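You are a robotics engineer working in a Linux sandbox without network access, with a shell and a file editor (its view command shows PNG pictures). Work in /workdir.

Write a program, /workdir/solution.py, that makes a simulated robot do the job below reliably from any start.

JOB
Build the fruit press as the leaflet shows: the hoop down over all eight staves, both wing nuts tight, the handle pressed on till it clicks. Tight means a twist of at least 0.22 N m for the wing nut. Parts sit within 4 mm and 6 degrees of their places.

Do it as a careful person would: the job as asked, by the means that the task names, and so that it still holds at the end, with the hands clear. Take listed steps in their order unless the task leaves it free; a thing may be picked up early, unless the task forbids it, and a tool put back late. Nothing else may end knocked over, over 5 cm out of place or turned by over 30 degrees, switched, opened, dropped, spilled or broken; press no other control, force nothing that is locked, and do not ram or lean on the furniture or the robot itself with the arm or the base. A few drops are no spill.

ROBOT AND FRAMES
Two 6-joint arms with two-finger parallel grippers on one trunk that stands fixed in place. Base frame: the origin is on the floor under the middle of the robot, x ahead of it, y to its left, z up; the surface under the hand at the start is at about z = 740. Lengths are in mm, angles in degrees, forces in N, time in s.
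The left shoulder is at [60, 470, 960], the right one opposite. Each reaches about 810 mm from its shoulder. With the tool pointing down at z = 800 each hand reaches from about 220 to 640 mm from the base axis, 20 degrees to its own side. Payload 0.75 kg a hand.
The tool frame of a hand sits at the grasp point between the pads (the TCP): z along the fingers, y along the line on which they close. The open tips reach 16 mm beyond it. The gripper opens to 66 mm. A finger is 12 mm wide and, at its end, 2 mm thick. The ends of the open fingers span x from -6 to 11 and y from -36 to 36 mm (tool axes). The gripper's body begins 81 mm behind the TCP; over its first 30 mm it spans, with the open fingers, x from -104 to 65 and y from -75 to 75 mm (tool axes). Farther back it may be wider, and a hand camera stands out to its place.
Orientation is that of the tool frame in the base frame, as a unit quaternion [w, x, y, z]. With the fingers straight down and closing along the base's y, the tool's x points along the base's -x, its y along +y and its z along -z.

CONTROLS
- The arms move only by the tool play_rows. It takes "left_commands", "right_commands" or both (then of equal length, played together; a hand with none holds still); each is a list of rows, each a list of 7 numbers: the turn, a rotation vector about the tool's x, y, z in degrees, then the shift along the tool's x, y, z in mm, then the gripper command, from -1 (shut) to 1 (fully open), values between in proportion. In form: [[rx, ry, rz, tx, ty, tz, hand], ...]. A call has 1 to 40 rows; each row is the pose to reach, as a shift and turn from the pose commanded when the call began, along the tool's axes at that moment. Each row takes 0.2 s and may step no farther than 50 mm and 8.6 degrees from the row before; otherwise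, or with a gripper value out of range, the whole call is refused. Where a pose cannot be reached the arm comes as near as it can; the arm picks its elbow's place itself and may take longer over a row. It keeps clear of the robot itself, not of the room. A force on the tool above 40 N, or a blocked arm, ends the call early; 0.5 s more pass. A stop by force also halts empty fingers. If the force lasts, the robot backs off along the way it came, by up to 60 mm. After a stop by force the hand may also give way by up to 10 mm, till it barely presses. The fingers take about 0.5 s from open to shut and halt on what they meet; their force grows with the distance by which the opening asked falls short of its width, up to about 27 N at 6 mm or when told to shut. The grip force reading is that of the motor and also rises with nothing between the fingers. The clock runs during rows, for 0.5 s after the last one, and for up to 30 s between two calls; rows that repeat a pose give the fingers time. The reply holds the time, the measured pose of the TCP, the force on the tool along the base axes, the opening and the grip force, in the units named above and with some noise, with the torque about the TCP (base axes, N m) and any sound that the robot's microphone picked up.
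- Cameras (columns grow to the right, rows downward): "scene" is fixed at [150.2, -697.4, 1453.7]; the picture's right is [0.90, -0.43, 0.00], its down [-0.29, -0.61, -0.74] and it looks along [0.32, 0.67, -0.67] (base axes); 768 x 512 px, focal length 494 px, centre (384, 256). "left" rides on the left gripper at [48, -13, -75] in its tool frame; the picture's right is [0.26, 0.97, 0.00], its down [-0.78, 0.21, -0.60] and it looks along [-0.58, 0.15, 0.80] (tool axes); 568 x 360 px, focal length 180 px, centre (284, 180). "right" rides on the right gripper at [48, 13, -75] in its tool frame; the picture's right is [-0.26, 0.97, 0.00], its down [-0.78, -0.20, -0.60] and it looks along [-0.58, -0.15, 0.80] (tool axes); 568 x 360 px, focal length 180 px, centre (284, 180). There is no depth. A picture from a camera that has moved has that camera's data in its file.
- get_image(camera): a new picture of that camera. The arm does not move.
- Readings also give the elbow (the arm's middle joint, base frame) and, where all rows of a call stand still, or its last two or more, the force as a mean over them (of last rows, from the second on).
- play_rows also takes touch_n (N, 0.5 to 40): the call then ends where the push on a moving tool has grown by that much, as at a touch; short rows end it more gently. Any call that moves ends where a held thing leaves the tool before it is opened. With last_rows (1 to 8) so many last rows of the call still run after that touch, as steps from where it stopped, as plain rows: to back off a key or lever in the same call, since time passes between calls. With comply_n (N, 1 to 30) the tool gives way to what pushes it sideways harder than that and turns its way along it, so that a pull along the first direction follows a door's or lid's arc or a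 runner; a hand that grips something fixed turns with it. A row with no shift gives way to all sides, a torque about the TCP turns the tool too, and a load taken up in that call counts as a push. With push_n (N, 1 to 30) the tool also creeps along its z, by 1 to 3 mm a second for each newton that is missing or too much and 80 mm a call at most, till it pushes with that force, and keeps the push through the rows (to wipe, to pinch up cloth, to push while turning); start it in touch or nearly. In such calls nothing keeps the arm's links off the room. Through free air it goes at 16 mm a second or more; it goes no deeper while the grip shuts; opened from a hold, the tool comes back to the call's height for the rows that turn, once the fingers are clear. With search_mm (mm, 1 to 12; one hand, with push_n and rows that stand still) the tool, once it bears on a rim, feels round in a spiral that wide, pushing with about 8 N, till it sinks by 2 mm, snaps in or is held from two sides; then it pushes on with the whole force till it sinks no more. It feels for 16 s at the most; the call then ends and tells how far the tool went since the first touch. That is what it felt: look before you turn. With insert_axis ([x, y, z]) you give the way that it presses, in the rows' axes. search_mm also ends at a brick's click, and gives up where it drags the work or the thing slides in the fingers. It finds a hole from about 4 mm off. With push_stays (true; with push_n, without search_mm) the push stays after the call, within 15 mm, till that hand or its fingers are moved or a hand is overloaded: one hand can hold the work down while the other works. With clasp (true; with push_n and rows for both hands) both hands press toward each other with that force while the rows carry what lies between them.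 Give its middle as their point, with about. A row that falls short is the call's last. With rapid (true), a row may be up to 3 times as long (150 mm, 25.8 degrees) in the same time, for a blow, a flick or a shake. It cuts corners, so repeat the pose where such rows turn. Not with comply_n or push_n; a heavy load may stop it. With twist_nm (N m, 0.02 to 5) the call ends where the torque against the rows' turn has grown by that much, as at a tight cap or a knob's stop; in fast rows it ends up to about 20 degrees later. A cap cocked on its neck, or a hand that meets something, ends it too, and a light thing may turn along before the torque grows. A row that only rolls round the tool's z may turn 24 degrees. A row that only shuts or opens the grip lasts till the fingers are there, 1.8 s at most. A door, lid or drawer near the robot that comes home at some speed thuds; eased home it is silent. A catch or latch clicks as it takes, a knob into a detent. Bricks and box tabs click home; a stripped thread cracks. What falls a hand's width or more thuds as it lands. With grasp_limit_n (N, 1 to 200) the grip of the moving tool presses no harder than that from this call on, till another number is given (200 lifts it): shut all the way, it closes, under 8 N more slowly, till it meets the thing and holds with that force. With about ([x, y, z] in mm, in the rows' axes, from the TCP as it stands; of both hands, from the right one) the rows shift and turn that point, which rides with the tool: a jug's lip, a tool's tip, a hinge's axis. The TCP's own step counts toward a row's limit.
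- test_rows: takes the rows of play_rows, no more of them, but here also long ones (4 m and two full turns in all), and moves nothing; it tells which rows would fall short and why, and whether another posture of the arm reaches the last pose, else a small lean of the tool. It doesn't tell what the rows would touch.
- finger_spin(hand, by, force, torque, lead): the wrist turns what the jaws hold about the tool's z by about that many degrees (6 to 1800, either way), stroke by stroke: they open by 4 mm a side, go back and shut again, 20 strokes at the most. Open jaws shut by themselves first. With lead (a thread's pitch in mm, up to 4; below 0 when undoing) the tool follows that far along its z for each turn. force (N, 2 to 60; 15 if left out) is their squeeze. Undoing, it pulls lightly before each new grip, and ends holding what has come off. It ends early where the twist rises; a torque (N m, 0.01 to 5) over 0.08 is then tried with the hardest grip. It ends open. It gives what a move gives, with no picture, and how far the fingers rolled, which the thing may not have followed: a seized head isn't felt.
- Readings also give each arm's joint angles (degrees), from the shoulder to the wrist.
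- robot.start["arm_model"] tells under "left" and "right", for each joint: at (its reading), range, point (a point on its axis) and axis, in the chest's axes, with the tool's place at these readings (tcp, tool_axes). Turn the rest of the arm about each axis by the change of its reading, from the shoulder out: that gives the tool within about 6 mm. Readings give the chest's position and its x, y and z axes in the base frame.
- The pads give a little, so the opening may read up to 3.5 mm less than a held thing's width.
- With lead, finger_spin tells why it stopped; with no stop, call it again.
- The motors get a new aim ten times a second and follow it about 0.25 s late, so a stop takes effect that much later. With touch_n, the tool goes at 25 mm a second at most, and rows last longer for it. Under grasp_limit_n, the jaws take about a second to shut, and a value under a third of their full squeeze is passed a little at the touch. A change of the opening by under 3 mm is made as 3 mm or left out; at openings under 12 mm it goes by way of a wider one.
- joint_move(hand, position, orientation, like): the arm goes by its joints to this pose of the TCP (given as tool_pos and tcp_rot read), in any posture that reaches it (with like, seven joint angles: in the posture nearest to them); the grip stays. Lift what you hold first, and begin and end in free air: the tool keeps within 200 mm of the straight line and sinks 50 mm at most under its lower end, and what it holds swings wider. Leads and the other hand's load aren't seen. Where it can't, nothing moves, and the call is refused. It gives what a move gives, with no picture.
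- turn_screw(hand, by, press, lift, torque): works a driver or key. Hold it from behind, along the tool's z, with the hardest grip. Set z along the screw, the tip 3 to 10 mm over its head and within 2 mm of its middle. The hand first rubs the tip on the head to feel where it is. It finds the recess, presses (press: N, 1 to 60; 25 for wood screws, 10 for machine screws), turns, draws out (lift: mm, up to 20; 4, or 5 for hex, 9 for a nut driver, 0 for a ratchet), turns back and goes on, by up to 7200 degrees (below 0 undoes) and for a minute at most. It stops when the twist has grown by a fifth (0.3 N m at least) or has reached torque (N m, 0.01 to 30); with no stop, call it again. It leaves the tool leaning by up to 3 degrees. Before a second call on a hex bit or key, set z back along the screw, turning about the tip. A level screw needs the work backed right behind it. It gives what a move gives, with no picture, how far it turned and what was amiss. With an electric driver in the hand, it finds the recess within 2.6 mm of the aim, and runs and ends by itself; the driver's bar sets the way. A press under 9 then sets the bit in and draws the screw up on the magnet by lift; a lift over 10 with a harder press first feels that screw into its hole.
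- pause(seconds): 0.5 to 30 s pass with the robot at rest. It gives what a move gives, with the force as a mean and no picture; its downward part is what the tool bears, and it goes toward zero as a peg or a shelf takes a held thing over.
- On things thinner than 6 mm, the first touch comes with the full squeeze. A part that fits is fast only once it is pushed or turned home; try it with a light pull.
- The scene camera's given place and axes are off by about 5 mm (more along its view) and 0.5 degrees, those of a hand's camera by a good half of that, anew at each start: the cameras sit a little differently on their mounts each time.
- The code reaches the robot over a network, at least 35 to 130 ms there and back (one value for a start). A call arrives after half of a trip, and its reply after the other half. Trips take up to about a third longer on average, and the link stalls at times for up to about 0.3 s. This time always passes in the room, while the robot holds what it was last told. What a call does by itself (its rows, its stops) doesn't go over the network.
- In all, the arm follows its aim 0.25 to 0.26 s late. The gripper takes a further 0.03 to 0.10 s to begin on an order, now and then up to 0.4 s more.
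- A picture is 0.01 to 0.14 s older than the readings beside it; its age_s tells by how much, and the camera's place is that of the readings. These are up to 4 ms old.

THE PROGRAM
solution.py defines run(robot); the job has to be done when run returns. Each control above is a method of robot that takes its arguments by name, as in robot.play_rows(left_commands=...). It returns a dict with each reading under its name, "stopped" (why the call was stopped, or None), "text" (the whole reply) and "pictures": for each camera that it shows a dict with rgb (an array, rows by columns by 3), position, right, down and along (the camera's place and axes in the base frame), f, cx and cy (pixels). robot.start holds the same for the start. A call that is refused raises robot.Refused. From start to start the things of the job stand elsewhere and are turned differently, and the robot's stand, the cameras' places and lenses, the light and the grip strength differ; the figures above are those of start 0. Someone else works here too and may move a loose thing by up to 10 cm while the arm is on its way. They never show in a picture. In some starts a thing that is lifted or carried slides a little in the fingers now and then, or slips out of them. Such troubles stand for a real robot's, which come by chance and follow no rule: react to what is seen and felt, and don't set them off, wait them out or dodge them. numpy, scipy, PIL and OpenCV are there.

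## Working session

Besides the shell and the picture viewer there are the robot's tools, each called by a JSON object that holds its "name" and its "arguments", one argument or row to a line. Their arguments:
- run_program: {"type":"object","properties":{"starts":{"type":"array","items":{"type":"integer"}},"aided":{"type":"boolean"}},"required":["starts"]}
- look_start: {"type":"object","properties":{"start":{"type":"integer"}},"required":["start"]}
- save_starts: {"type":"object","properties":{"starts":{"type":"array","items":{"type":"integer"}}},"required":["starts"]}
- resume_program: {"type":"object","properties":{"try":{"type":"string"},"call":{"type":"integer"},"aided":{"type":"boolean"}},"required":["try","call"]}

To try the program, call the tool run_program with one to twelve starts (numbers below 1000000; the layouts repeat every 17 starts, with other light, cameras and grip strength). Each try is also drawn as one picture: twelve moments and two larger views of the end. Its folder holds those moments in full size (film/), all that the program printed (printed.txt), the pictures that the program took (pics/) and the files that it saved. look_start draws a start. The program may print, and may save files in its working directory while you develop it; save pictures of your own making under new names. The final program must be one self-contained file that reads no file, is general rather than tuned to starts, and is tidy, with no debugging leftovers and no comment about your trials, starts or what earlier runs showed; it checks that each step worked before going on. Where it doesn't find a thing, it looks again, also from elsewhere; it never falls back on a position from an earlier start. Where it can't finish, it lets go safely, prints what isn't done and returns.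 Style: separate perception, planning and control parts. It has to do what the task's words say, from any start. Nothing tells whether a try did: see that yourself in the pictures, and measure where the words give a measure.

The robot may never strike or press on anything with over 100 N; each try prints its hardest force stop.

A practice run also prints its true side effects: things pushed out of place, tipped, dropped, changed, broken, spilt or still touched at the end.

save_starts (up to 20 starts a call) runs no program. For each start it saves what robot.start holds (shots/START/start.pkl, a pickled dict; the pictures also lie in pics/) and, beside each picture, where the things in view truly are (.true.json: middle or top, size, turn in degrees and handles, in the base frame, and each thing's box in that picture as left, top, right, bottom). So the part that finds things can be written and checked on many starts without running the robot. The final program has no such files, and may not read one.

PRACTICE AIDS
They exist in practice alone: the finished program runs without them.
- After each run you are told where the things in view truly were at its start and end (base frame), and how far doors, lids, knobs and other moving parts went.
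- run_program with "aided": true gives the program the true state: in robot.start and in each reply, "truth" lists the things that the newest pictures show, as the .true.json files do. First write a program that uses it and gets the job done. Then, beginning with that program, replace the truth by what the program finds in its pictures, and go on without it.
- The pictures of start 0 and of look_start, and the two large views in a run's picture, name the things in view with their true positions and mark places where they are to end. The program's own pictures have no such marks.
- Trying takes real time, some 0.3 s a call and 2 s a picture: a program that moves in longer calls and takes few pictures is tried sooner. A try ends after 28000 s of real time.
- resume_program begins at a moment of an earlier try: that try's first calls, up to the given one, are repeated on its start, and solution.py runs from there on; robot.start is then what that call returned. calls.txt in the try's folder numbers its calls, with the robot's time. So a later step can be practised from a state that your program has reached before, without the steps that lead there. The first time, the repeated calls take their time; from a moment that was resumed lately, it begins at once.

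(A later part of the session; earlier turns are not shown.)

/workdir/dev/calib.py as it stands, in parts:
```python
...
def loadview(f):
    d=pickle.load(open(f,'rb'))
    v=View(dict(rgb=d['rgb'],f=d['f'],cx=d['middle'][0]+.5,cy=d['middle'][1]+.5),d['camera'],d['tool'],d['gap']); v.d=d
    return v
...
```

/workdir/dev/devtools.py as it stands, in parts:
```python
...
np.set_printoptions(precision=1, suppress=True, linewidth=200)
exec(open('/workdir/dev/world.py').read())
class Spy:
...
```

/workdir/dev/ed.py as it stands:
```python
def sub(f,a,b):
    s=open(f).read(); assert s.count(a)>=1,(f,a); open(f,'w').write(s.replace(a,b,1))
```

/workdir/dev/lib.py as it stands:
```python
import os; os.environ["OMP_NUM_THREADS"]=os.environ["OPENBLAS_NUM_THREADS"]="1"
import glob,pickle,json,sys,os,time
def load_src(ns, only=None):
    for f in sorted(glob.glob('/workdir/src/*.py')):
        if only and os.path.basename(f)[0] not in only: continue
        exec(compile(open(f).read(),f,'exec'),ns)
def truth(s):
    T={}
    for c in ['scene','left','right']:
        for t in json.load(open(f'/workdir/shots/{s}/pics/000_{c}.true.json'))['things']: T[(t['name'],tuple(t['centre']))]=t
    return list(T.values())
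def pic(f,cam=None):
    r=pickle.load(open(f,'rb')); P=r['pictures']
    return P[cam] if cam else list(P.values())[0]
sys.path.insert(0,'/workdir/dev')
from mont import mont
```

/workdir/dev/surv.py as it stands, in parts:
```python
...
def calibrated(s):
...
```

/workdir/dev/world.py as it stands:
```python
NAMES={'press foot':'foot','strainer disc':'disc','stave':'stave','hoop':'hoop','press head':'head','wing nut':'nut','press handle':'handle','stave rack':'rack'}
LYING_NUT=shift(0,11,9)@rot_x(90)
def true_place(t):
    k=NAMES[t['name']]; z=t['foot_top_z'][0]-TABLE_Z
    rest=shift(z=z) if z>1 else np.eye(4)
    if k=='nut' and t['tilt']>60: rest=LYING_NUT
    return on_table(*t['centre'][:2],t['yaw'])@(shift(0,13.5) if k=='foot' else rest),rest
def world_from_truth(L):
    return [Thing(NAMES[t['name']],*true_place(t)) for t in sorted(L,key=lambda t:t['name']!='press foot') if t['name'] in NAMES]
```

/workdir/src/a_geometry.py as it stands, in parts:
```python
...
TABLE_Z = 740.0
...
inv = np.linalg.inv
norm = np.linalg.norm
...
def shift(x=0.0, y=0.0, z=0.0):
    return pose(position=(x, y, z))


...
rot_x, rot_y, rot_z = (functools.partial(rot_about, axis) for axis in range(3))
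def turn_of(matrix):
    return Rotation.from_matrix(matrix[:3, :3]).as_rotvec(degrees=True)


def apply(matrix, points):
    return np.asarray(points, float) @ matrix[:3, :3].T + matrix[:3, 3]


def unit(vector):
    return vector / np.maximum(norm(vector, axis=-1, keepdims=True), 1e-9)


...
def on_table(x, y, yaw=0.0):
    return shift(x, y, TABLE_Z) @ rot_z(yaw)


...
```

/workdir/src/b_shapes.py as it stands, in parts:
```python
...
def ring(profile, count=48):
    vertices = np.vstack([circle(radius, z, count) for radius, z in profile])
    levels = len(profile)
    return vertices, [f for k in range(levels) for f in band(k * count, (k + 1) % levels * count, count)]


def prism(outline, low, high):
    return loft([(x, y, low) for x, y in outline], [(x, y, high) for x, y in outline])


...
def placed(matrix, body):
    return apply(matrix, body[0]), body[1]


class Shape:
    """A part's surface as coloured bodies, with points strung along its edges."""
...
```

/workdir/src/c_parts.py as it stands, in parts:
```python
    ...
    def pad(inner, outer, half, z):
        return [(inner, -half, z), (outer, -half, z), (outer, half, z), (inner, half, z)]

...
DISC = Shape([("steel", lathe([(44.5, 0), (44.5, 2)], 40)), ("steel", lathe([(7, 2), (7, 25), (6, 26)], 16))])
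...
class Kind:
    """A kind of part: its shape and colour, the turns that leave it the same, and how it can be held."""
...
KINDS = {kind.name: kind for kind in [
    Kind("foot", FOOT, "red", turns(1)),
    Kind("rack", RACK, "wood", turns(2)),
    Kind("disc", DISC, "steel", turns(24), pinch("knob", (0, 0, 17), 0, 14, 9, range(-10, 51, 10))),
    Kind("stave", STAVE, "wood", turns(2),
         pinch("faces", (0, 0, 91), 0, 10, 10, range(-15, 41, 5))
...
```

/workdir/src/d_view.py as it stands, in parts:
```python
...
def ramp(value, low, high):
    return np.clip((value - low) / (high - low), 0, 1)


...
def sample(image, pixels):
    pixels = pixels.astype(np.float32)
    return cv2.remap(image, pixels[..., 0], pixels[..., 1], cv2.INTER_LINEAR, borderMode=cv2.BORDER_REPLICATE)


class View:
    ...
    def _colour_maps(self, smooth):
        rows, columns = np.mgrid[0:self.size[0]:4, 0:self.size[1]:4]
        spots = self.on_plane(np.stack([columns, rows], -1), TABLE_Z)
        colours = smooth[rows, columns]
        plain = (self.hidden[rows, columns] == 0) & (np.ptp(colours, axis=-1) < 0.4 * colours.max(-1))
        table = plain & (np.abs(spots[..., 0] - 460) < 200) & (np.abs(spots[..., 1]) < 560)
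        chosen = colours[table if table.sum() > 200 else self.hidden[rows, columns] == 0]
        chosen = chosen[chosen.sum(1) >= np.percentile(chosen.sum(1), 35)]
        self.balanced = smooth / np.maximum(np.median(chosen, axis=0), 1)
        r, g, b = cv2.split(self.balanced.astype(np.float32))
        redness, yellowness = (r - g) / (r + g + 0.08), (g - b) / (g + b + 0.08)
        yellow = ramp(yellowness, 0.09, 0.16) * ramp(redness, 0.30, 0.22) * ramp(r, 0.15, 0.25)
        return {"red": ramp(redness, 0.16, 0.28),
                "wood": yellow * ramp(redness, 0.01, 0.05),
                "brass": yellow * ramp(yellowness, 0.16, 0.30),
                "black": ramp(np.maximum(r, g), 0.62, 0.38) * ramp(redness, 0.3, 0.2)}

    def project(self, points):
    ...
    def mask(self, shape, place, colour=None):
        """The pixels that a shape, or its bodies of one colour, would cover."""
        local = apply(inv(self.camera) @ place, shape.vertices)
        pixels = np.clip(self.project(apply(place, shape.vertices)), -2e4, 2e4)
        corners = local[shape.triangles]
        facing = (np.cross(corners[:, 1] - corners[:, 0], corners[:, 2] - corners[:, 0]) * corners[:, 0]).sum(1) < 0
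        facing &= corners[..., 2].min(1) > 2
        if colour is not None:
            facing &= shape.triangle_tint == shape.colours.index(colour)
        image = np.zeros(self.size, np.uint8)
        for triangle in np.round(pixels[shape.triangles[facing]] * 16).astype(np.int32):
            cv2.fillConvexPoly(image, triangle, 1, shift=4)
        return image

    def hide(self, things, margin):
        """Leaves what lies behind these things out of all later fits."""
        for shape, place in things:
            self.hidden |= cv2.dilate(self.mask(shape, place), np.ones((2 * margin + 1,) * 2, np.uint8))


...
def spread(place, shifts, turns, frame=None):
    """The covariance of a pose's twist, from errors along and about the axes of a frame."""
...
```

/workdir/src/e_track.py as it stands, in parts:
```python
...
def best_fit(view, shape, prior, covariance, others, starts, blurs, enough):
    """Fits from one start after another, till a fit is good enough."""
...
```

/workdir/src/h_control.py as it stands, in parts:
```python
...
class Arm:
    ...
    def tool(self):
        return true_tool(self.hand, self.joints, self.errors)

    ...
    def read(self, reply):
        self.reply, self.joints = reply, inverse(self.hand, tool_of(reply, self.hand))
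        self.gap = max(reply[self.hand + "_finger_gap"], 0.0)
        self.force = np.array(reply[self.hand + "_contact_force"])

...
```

View /workdir/v/a.png

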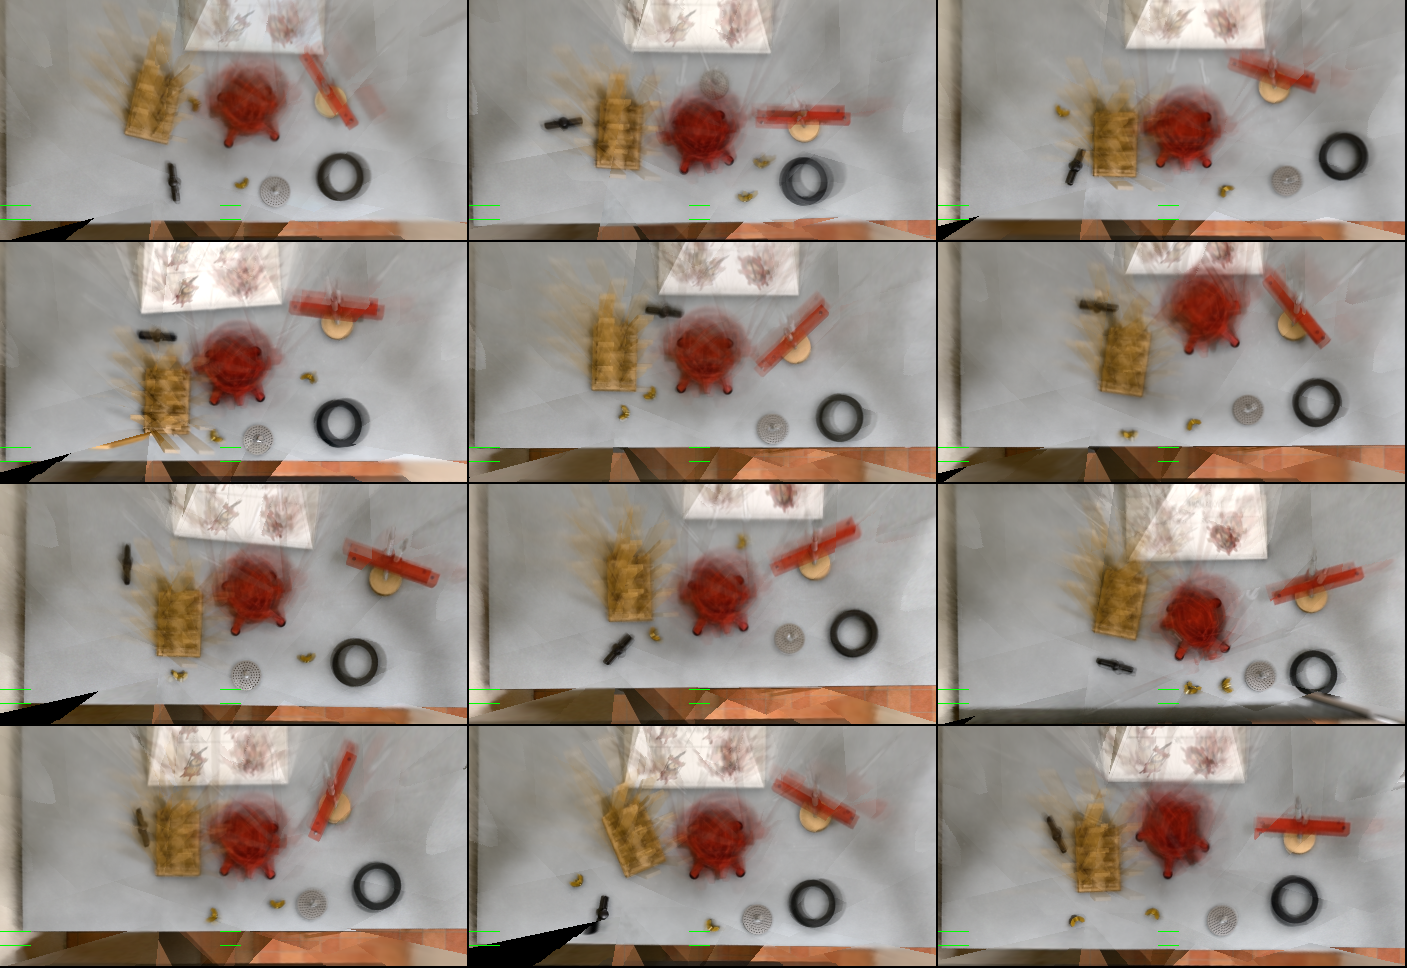

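```bash
cd /workdir && python3 - <<'EOF'
import sys; sys.path.insert(0,'dev')
from ed import sub
sub('src/d_view.py','''                "black": ramp(np.maximum(r, g), 0.62, 0.38) * ramp(redness, 0.3, 0.2)}
''','''                "black": ramp(np.maximum(r, g), 0.62, 0.38) * ramp(redness, 0.3, 0.2),
                "speckled": ramp(cv2.blur(np.minimum(pits, 0.12), (5, 5)), 0.01, 0.06)}
''')
sub('src/d_view.py','''        yellow = ramp(''','''        pits = 1 - g / (cv2.morphologyEx(g, cv2.MORPH_CLOSE, np.ones((7, 7), np.uint8)) + 1e-3)
        yellow = ramp(''')
sub('src/d_view.py','''        if colour is not None:
            facing''','''        if colour in shape.colours:
            facing''')
sub('src/c_parts.py','''Kind("disc", DISC, "steel",''','''Kind("disc", DISC, "speckled",''')
EOF
cat > src/e_where.py <<'EOF'


MAP_STEP = 2.0
MAP = np.stack(np.meshgrid(np.arange(140, 940, MAP_STEP), np.arange(-760, 760, MAP_STEP), indexing="ij"), -1)


def overview(views, colour, height, known):
    """How much the views agree on a colour at each spot of a level slice; known things are left out."""
    spots = np.concatenate([MAP, np.full((*MAP.shape[:2], 1), TABLE_Z + height)], -1).astype(np.float32)
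    total, weights = 0.0, 0.0
    for view in views:
        local = apply(inv(view.camera), spots)
        pixels = view.middle + view.f * local[..., :2] / np.maximum(local[..., 2:], 1.0)
        open_part = np.pad(1 - (view.hidden | view.covered(known, 3))[1:-1, 1:-1], 1)
        weight = sample(open_part, pixels) * (local[..., 2] > 20) * (view.f ** 2 / (local ** 2).sum(-1)) ** 1.5
        total, weights = total + weight * (2 * sample(view.cues[colour], pixels) - 1), weights + weight
    return (total / (weights + 0.004)).astype(np.float32)


def table_front(views):
    """How far ahead of the robot the table begins."""
    beyond = np.maximum.reduce([overview(views, colour, 0, ()) for colour in ("red", "wood", "black")])
    profile = np.median(beyond[:100, np.abs(MAP[0, :, 1]) < 350], axis=1)
    return MAP[np.argmax(profile[:-6] - profile[6:]) + 3, 0, 0]


def outline_from_above(kind, place):
    """A template of a part's patch of colour as seen from above, with a border, and the patch's height."""
    shape, half = kind.shape, int(kind.shape.radius / MAP_STEP) + 8
    mine = shape.triangles[[kind.colour not in shape.colours or shape.colours[tint] == kind.colour
                            for tint in shape.triangle_tint]]
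    corners = apply(place, shape.vertices)[mine] - (*apply(place, shape.centre)[:2], 0)
    mask = np.zeros((2 * half + 1,) * 2, np.uint8)
    for triangle in np.round((corners[..., 1::-1] / MAP_STEP + half) * 16).astype(np.int32):
        cv2.fillConvexPoly(mask, triangle, 1, shift=4)
    border = cv2.dilate(mask, np.ones((13, 13), np.uint8)) - cv2.dilate(mask, np.ones((3, 3), np.uint8))
    areas = np.abs(np.cross(corners[:, 1] - corners[:, 0], corners[:, 2] - corners[:, 0])[:, 2])
    return (mask / mask.sum() - border / border.sum()).astype(np.float32) / 2, np.average(corners[..., 2].mean(1), weights=areas)


def guesses(kind, rest, views, known, count):
    """The likeliest spots for a part that rests so, each with a score and its likeliest poses."""
    yaws = np.arange(0, 360 / (len(kind.symmetry) if rest[2, 2] > 0.99 else 1), 15 if kind.shape.radius < 40 else 7.5)
    templates = [outline_from_above(kind, rot_z(yaw) @ rest) for yaw in yaws]
    evidence = overview(views, kind.colour, templates[0][1], known)
    scores = np.array([cv2.filter2D(evidence, -1, template) for template, _ in templates])
    best = scores.max(0)
    for _ in range(count):
        cell = np.unravel_index(best.argmax(), best.shape)
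        spot, by_yaw = MAP[cell], scores[(slice(None), *cell)]
        places = [on_table(*spot, yaw) @ shift(*-apply(rest, kind.shape.centre)[:2]) @ rest
                  for yaw in yaws[np.argsort(-by_yaw)]]
        yield float(best[cell]), places
        best[norm(MAP - spot, axis=-1) < kind.shape.radius] = -1
EOF
python3 - <<'EOF'
import sys; sys.path.insert(0,'/workdir/dev')
from ed import sub
sub('/workdir/src/d_view.py','''    def hide(self, things, margin):
        """Leaves what lies behind these things out of all later fits."""
        for shape, place in things:
            self.hidden |= cv2.dilate(self.mask(shape, place), np.ones((2 * margin + 1,) * 2, np.uint8))
''','''    def covered(self, things, margin):
        masks = [self.mask(shape, place) for shape, place in things] + [np.zeros(self.size, np.uint8)]
        return cv2.dilate(np.bitwise_or.reduce(masks), np.ones((2 * margin + 1,) * 2, np.uint8))

    def hide(self, things, margin):
        """Leaves what lies behind these things out of all later fits."""
        self.hidden |= self.covered(things, margin)
''')
EOF
cd dev; cat > t_guess.py <<'EOF'
from surv import *
for s in map(int,sys.argv[1:]):
    V,W=calibrated(s); t0=time.time(); print('front',table_front(V),end=' '); known=[]; 
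    off=None
    for name in ('foot','rack','head','hoop','handle','nut','disc'):
        T=[t for t in W if t.kind.name==name]
        G=list(guesses(KINDS[name],T[0].rest,V,known,3))
        out=[]
        for sc,P in G:
            c=apply(P[0],T[0].shape.centre); t=min(T,key=lambda t:norm(t.centre-c)); d=norm(t.centre-c)
            out.append(f'{sc:.2f}'+(f'*{d:.0f}/{min(norm(turn_of(inv(P[0])@t.place@q)) for q in t.kind.symmetry):.0f}' if d<30 else ''))
            if d<30: t.place=shift(*c-t.centre)@t.place if name!='rack' else t.place
        print(name,*out,end=' | ')
        known+=[(t.shape,t.place) for t in T+[t for t in W if name=='rack' and t.kind.name=='stave']]
    print(round(time.time()-t0,1))
EOF
python3 t_guess.py 0 1 2 3 4 5 6 7 8 9 10 11 | grep front
```

```text
front 210.0 foot 0.59*6/0 0.24 0.18 | rack 0.56*1/2 0.37 0.36 | head 0.76*5/2 0.40 0.34 | hoop 0.74*3/2 0.15 0.15 | handle 0.74*3/1 0.45 0.43 | nut 0.73*1/1 0.73*1/8 0.50 | disc 0.65*1/3 0.43 0.31 | 3.5
front 208.0 foot 0.56*6/4 0.24 0.22 | rack 0.51*11/2 0.45 0.41 | head 0.77*7/2 0.34 0.33 | hoop 0.60*4/6 0.15 0.15 | handle 0.73*11/1 0.42 0.41 | nut 0.57*6/0 0.52*2/16 0.37 | disc 0.66*8/5 0.30 0.28 | 4.7
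front 216.0 foot 0.61*7/0 0.21 0.20 | rack 0.56*5/2 0.34 0.33 | head 0.71*4/3 0.38 0.35 | hoop 0.70*2/6 0.18 0.15 | handle 0.84*6/1 0.49 0.48 | nut 0.82*6/2 0.76*2/5 0.36 | disc 0.73*1/2 0.32 0.29 | 4.6
front 220.0 foot 0.58*10/3 0.26 0.26 | rack 0.49*10/6 0.39 0.37 | head 0.68*7/1 0.44 0.37 | hoop 0.73*6/0 0.17 0.15 | handle 0.71*7/3 0.53 0.46 | nut 0.79*7/10 0.78*7/2 0.40 | disc 0.65*5/7 0.34 0.29 | 4.0
front 262.0 foot 0.58*3/2 0.20 0.20 | rack 0.52*6/2 0.44 0.40 | head 0.87*2/2 0.42 0.38 | hoop 0.72*2/1 0.17 0.16 | handle 0.71*5/0 0.51 0.48 | nut 0.82*4/3 0.68*5/4 0.45 | disc 0.69*1/0 0.38 0.31 | 4.9
front 262.0 foot 0.57*8/2 0.22 0.21 | rack 0.58*4/0 0.43 0.42 | head 0.81*8/1 0.38 0.35 | hoop 0.77*6/3 0.18 0.17 | handle 0.60*2/1 0.53 0.49 | nut 0.78*2/0 0.77*2/3 0.62 | disc 0.79*4/4 0.36 0.32 | 4.6
front 214.0 foot 0.59*7/3 0.23 0.22 | rack 0.51*2/2 0.38 0.33 | head 0.65*6/4 0.44 0.31 | hoop 0.72*4/2 0.16 0.16 | handle 0.78*5/0 0.42 0.41 | nut 0.85*5/4 0.69*3/5 0.45 | disc 0.67*3/5 0.33 0.32 | 4.1
front 266.0 foot 0.59*13/2 0.22 0.22 | rack 0.50*11/1 0.49 0.43 | head 0.78*11/0 0.33 0.33 | hoop 0.71*11/3 0.16 0.16 | handle 0.80*11/3 0.63 0.55 | nut 0.80*8/3 0.65*14/9 0.54 | disc 0.71*10/2 0.31 0.28 | 4.8
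front 202.0 foot 0.64*11/5 0.22 0.18 | rack 0.51*7/3 0.29 0.21 | head 0.80*4/0 0.38 0.35 | hoop 0.65*6/2 0.23 0.19 | handle 0.79*5/1 0.47 0.45 | nut 0.85*3/0 0.79*2/5 0.46 | disc 0.68*4/7 0.30 0.29 | 4.6
front 258.0 foot 0.57*4/4 0.21 0.20 | rack 0.54*7/0 0.47 0.42 | head 0.77*6/3 0.39 0.37 | hoop 0.72*5/1 0.16 0.16 | handle 0.69*7/1 0.57 0.56 | nut 0.78*5/5 0.71*4/0 0.54 | disc 0.71*8/4 0.29 0.29 | 4.6
front 220.0 foot 0.56*11/3 0.25 0.23 | rack 0.60*6/0 0.40 0.37 | head 0.79*6/2 0.52 0.39 | hoop 0.74*4/2 0.17 0.16 | handle 0.67*8/5 0.52 0.47 | nut 0.85*9/2 0.83*5/3 0.39 | disc 0.70*4/2 0.40 0.32 | 4.3
front 206.0 foot 0.57*6/1 0.24 0.24 | rack 0.51*10/2 0.38 0.36 | head 0.61*5/3 0.40 0.29 | hoop 0.64*3/6 0.16 0.16 | handle 0.78*8/4 0.59 0.51 | nut 0.81*10/7 0.75*6/8 0.61 | disc 0.69*11/5 0.35 0.32 | 4.2
```

```bash
cd /workdir/dev
cat > c_nut.py <<'EOF'
from calib import *
exec(open('world.py').read())
def scaled(s,sz=None):
    wing = prism([(8.7, 0.1), (13.6, 3.7), (20.9, 12.2), (19.8, 21.8), (13.1, 21.7), (5.2, 11.9)], -1.8, 1.8)
    B=[("brass", ring([(4.2, 0), (9, 0), (9, 12.1), (4.2, 12.1)], 16))]+[("brass", placed(rot_z(a) @ rot_x(90), wing)) for a in (0, 180)]
    return Shape([(c,(v*s,f)) for c,(v,f) in B],1.5)
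F=sorted(glob.glob('../runs/031*/*_nut.view'))+sorted(glob.glob('../runs/031*/*_turn.view'))+sorted(glob.glob('../runs/027*/*_turn.view'))[:9]
P=None
D=[]
for f in F:
    v=loadview(f)
    if 'held' in f or v.tool[2,3]<930 or v.tool[2,3]>975: continue
    D.append((f,v))
for s in (1,1.02,1.04):
    S=scaled(s); R=[]
    for f,v in D:
        left=v.tool[1,3]>0; p=shift(*((365,78) if left else (348,-122)),v.tool[2,3]-22)
        fit=best_fit(v,S,p,spread(p,(4,4,5),(1,1,200)),(),[p@rot_z(a) for a in range(0,180,20)],(7,4.5,2.8,1.6,.9),.6)
        if fit.support>.45: R.append((left,*fit.place[:3,3],*unit((v.camera[:3,3]-v.tool[:3,3])[:2]),fit.support))
    R=np.array(R)
    for left in (0,1):
        r=R[R[:,0]==left]; A=np.r_[np.c_[np.ones(len(r)),np.zeros(len(r)),r[:,4],-r[:,5]],np.c_[np.zeros(len(r)),np.ones(len(r)),r[:,5],r[:,4]]]
        x=np.linalg.lstsq(A,np.r_[r[:,1],r[:,2]],rcond=None)[0]; print(s,left,len(r),'centre, toward camera, sideways',x,'minz',r[:,3].min().round(1),'sup',r[:,6].mean().round(2),np.ptp(np.degrees(np.arctan2(r[:,5],r[:,4]))).round())
EOF
python3 c_nut.py
```

```text
1 0 19 centre, toward camera, sideways [ 345.43 -120.65    3.48    0.84] minz 942.9 sup 0.59 138.0
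1 1 9 centre, toward camera, sideways [354.88  69.49 -14.46  -0.37] minz 942.7 sup 0.51 2.0
1.02 0 19 centre, toward camera, sideways [ 345.39 -120.65    2.59    0.86] minz 940.9 sup 0.59 138.0
1.02 1 10 centre, toward camera, sideways [365.29  79.05  -1.28   0.85] minz 940.8 sup 0.51 237.0
1.04 0 19 centre, toward camera, sideways [ 345.42 -120.74    1.59    0.89] minz 937.8 sup 0.59 186.0
1.04 1 10 centre, toward camera, sideways [365.3   79.06  -2.13   0.84] minz 939.0 sup 0.51 236.0
```

```bash
cd /workdir && ls -la . src dev && wc -l src/*.py
```

```text
.:
total 112
drwxr-xr-x  9 agent agent  4096 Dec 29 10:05 .
drwxr-xr-x 22 root  root   4096 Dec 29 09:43 ..
drwxr-xr-x  2 agent agent  4096 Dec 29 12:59 dev
drwxr-xr-x  2 agent agent  4096 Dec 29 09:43 pics
drwxr-xr-x 48 agent agent  4096 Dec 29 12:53 runs
drwxr-xr-x 19 agent agent  4096 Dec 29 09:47 shots
-rw-r--r--  1 agent agent 70174 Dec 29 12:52 solution.py
drwxr-xr-x  2 agent agent  4096 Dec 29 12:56 src
drwxr-xr-x  3 agent agent  4096 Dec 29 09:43 start0
drwxr-xr-x  2 agent agent  4096 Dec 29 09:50 v

dev:
total 292
drwxr-xr-x 2 agent agent  4096 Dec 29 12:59 .
drwxr-xr-x 9 agent agent  4096 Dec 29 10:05 ..
-rw-r--r-- 1 agent agent  1226 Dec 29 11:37 a_band.py
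-rw-r--r-- 1 agent agent   518 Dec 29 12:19 a_bias.py
-rw-r--r-- 1 agent agent  1266 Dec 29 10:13 a_err.py
-rw-r--r-- 1 agent agent  1535 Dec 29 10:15 a_err2.py
-rw-r--r-- 1 agent agent   575 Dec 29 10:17 a_s2.py
-rw-r--r-- 1 agent agent   345 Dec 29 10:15 a_servo.py
-rw-r--r-- 1 agent agent  4233 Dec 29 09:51 base.py
-rwxr-xr-x 1 agent agent   184 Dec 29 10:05 build.sh
-rw-r--r-- 1 agent agent  2314 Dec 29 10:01 c_finger.py
-rw-r--r-- 1 agent agent  3349 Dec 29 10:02 c_foot.py
-rw-r--r-- 1 agent agent  1180 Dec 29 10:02 c_foot2.py
-rw-r--r-- 1 agent agent  1028 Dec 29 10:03 c_foot3.py
-rw-r--r-- 1 agent agent   794 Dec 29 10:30 c_grip.py
-rw-r--r-- 1 agent agent  1452 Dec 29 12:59 c_nut.py
-rw-r--r-- 1 agent agent  4545 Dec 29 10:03 c_rest.py
-rw-r--r-- 1 agent agent  4130 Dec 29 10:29 calib.py
-rw-r--r-- 1 agent agent  4242 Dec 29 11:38 devtools.py
-rw-r--r-- 1 agent agent  1590 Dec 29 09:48 e1.py
-rw-r--r-- 1 agent agent  2035 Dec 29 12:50 e10.py
-rw-r--r-- 1 agent agent   796 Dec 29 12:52 e11.py
-rw-r--r-- 1 agent agent  1584 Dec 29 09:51 e2.py
-rw-r--r-- 1 agent agent  1177 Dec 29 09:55 e3.py
-rw-r--r-- 1 agent agent  2375 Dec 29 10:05 e4.py
-rw-r--r-- 1 agent agent  1450 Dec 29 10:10 e5.py
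-rw-r--r-- 1 agent agent  1056 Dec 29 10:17 e6.py
-rw-r--r-- 1 agent agent  2420 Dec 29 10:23 e7.py
-rw-r--r-- 1 agent agent  4346 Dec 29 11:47 e8.py
-rw-r--r-- 1 agent agent  3122 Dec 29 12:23 e9.py
-rw-r--r-- 1 agent agent   102 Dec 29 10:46 ed.py
-rw-r--r-- 1 agent agent 83144 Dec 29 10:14 err.pkl
-rw-r--r-- 1 agent agent  1222 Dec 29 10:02 foot.par
-rw-r--r-- 1 agent agent  5598 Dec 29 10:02 foot2.par
-rw-r--r-- 1 agent agent  1171 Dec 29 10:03 foot3.par
-rw-r--r-- 1 agent agent   705 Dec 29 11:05 lib.py
-rw-r--r-- 1 agent agent   839 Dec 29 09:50 mont.py
-rw-r--r-- 1 agent agent  1849 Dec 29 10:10 plan_view.py
-rw-r--r-- 1 agent agent   847 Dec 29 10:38 show.py
-rw-r--r-- 1 agent agent  1492 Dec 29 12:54 surv.py
-rw-r--r-- 1 agent agent   612 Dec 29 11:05 t_draw.py
-rw-r--r-- 1 agent agent   364 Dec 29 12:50 t_far.py
-rw-r--r-- 1 agent agent   861 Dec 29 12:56 t_guess.py
-rw-r--r-- 1 agent agent  1326 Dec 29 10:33 t_plan.py
-rw-r--r-- 1 agent agent   471 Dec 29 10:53 t_rim.py
-rw-r--r-- 1 agent agent   605 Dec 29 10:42 world.py
-rw-r--r-- 1 agent agent   491 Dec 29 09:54 zoom.py

src:
total 100
drwxr-xr-x 2 agent agent  4096 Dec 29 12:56 .
drwxr-xr-x 9 agent agent  4096 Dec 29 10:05 ..
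-rw-r--r-- 1 agent agent  5239 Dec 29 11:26 a_geometry.py
-rw-r--r-- 1 agent agent  5360 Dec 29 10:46 b_shapes.py
-rw-r--r-- 1 agent agent  8453 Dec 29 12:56 c_parts.py
-rw-r--r-- 1 agent agent 13011 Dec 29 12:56 d_view.py
-rw-r--r-- 1 agent agent  2082 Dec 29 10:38 e_track.py
-rw-r--r-- 1 agent agent  3180 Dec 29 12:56 e_where.py
-rw-r--r-- 1 agent agent 13700 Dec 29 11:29 f_plan.py
-rw-r--r-- 1 agent agent  8418 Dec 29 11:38 h_control.py
-rw-r--r-- 1 agent agent  9216 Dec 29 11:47 j_job.py
  158 src/a_geometry.py
  113 src/b_shapes.py
  175 src/c_parts.py
  241 src/d_view.py
   44 src/e_track.py
   54 src/e_where.py
  276 src/f_plan.py
  174 src/h_control.py
  195 src/j_job.py
 1430 total
```

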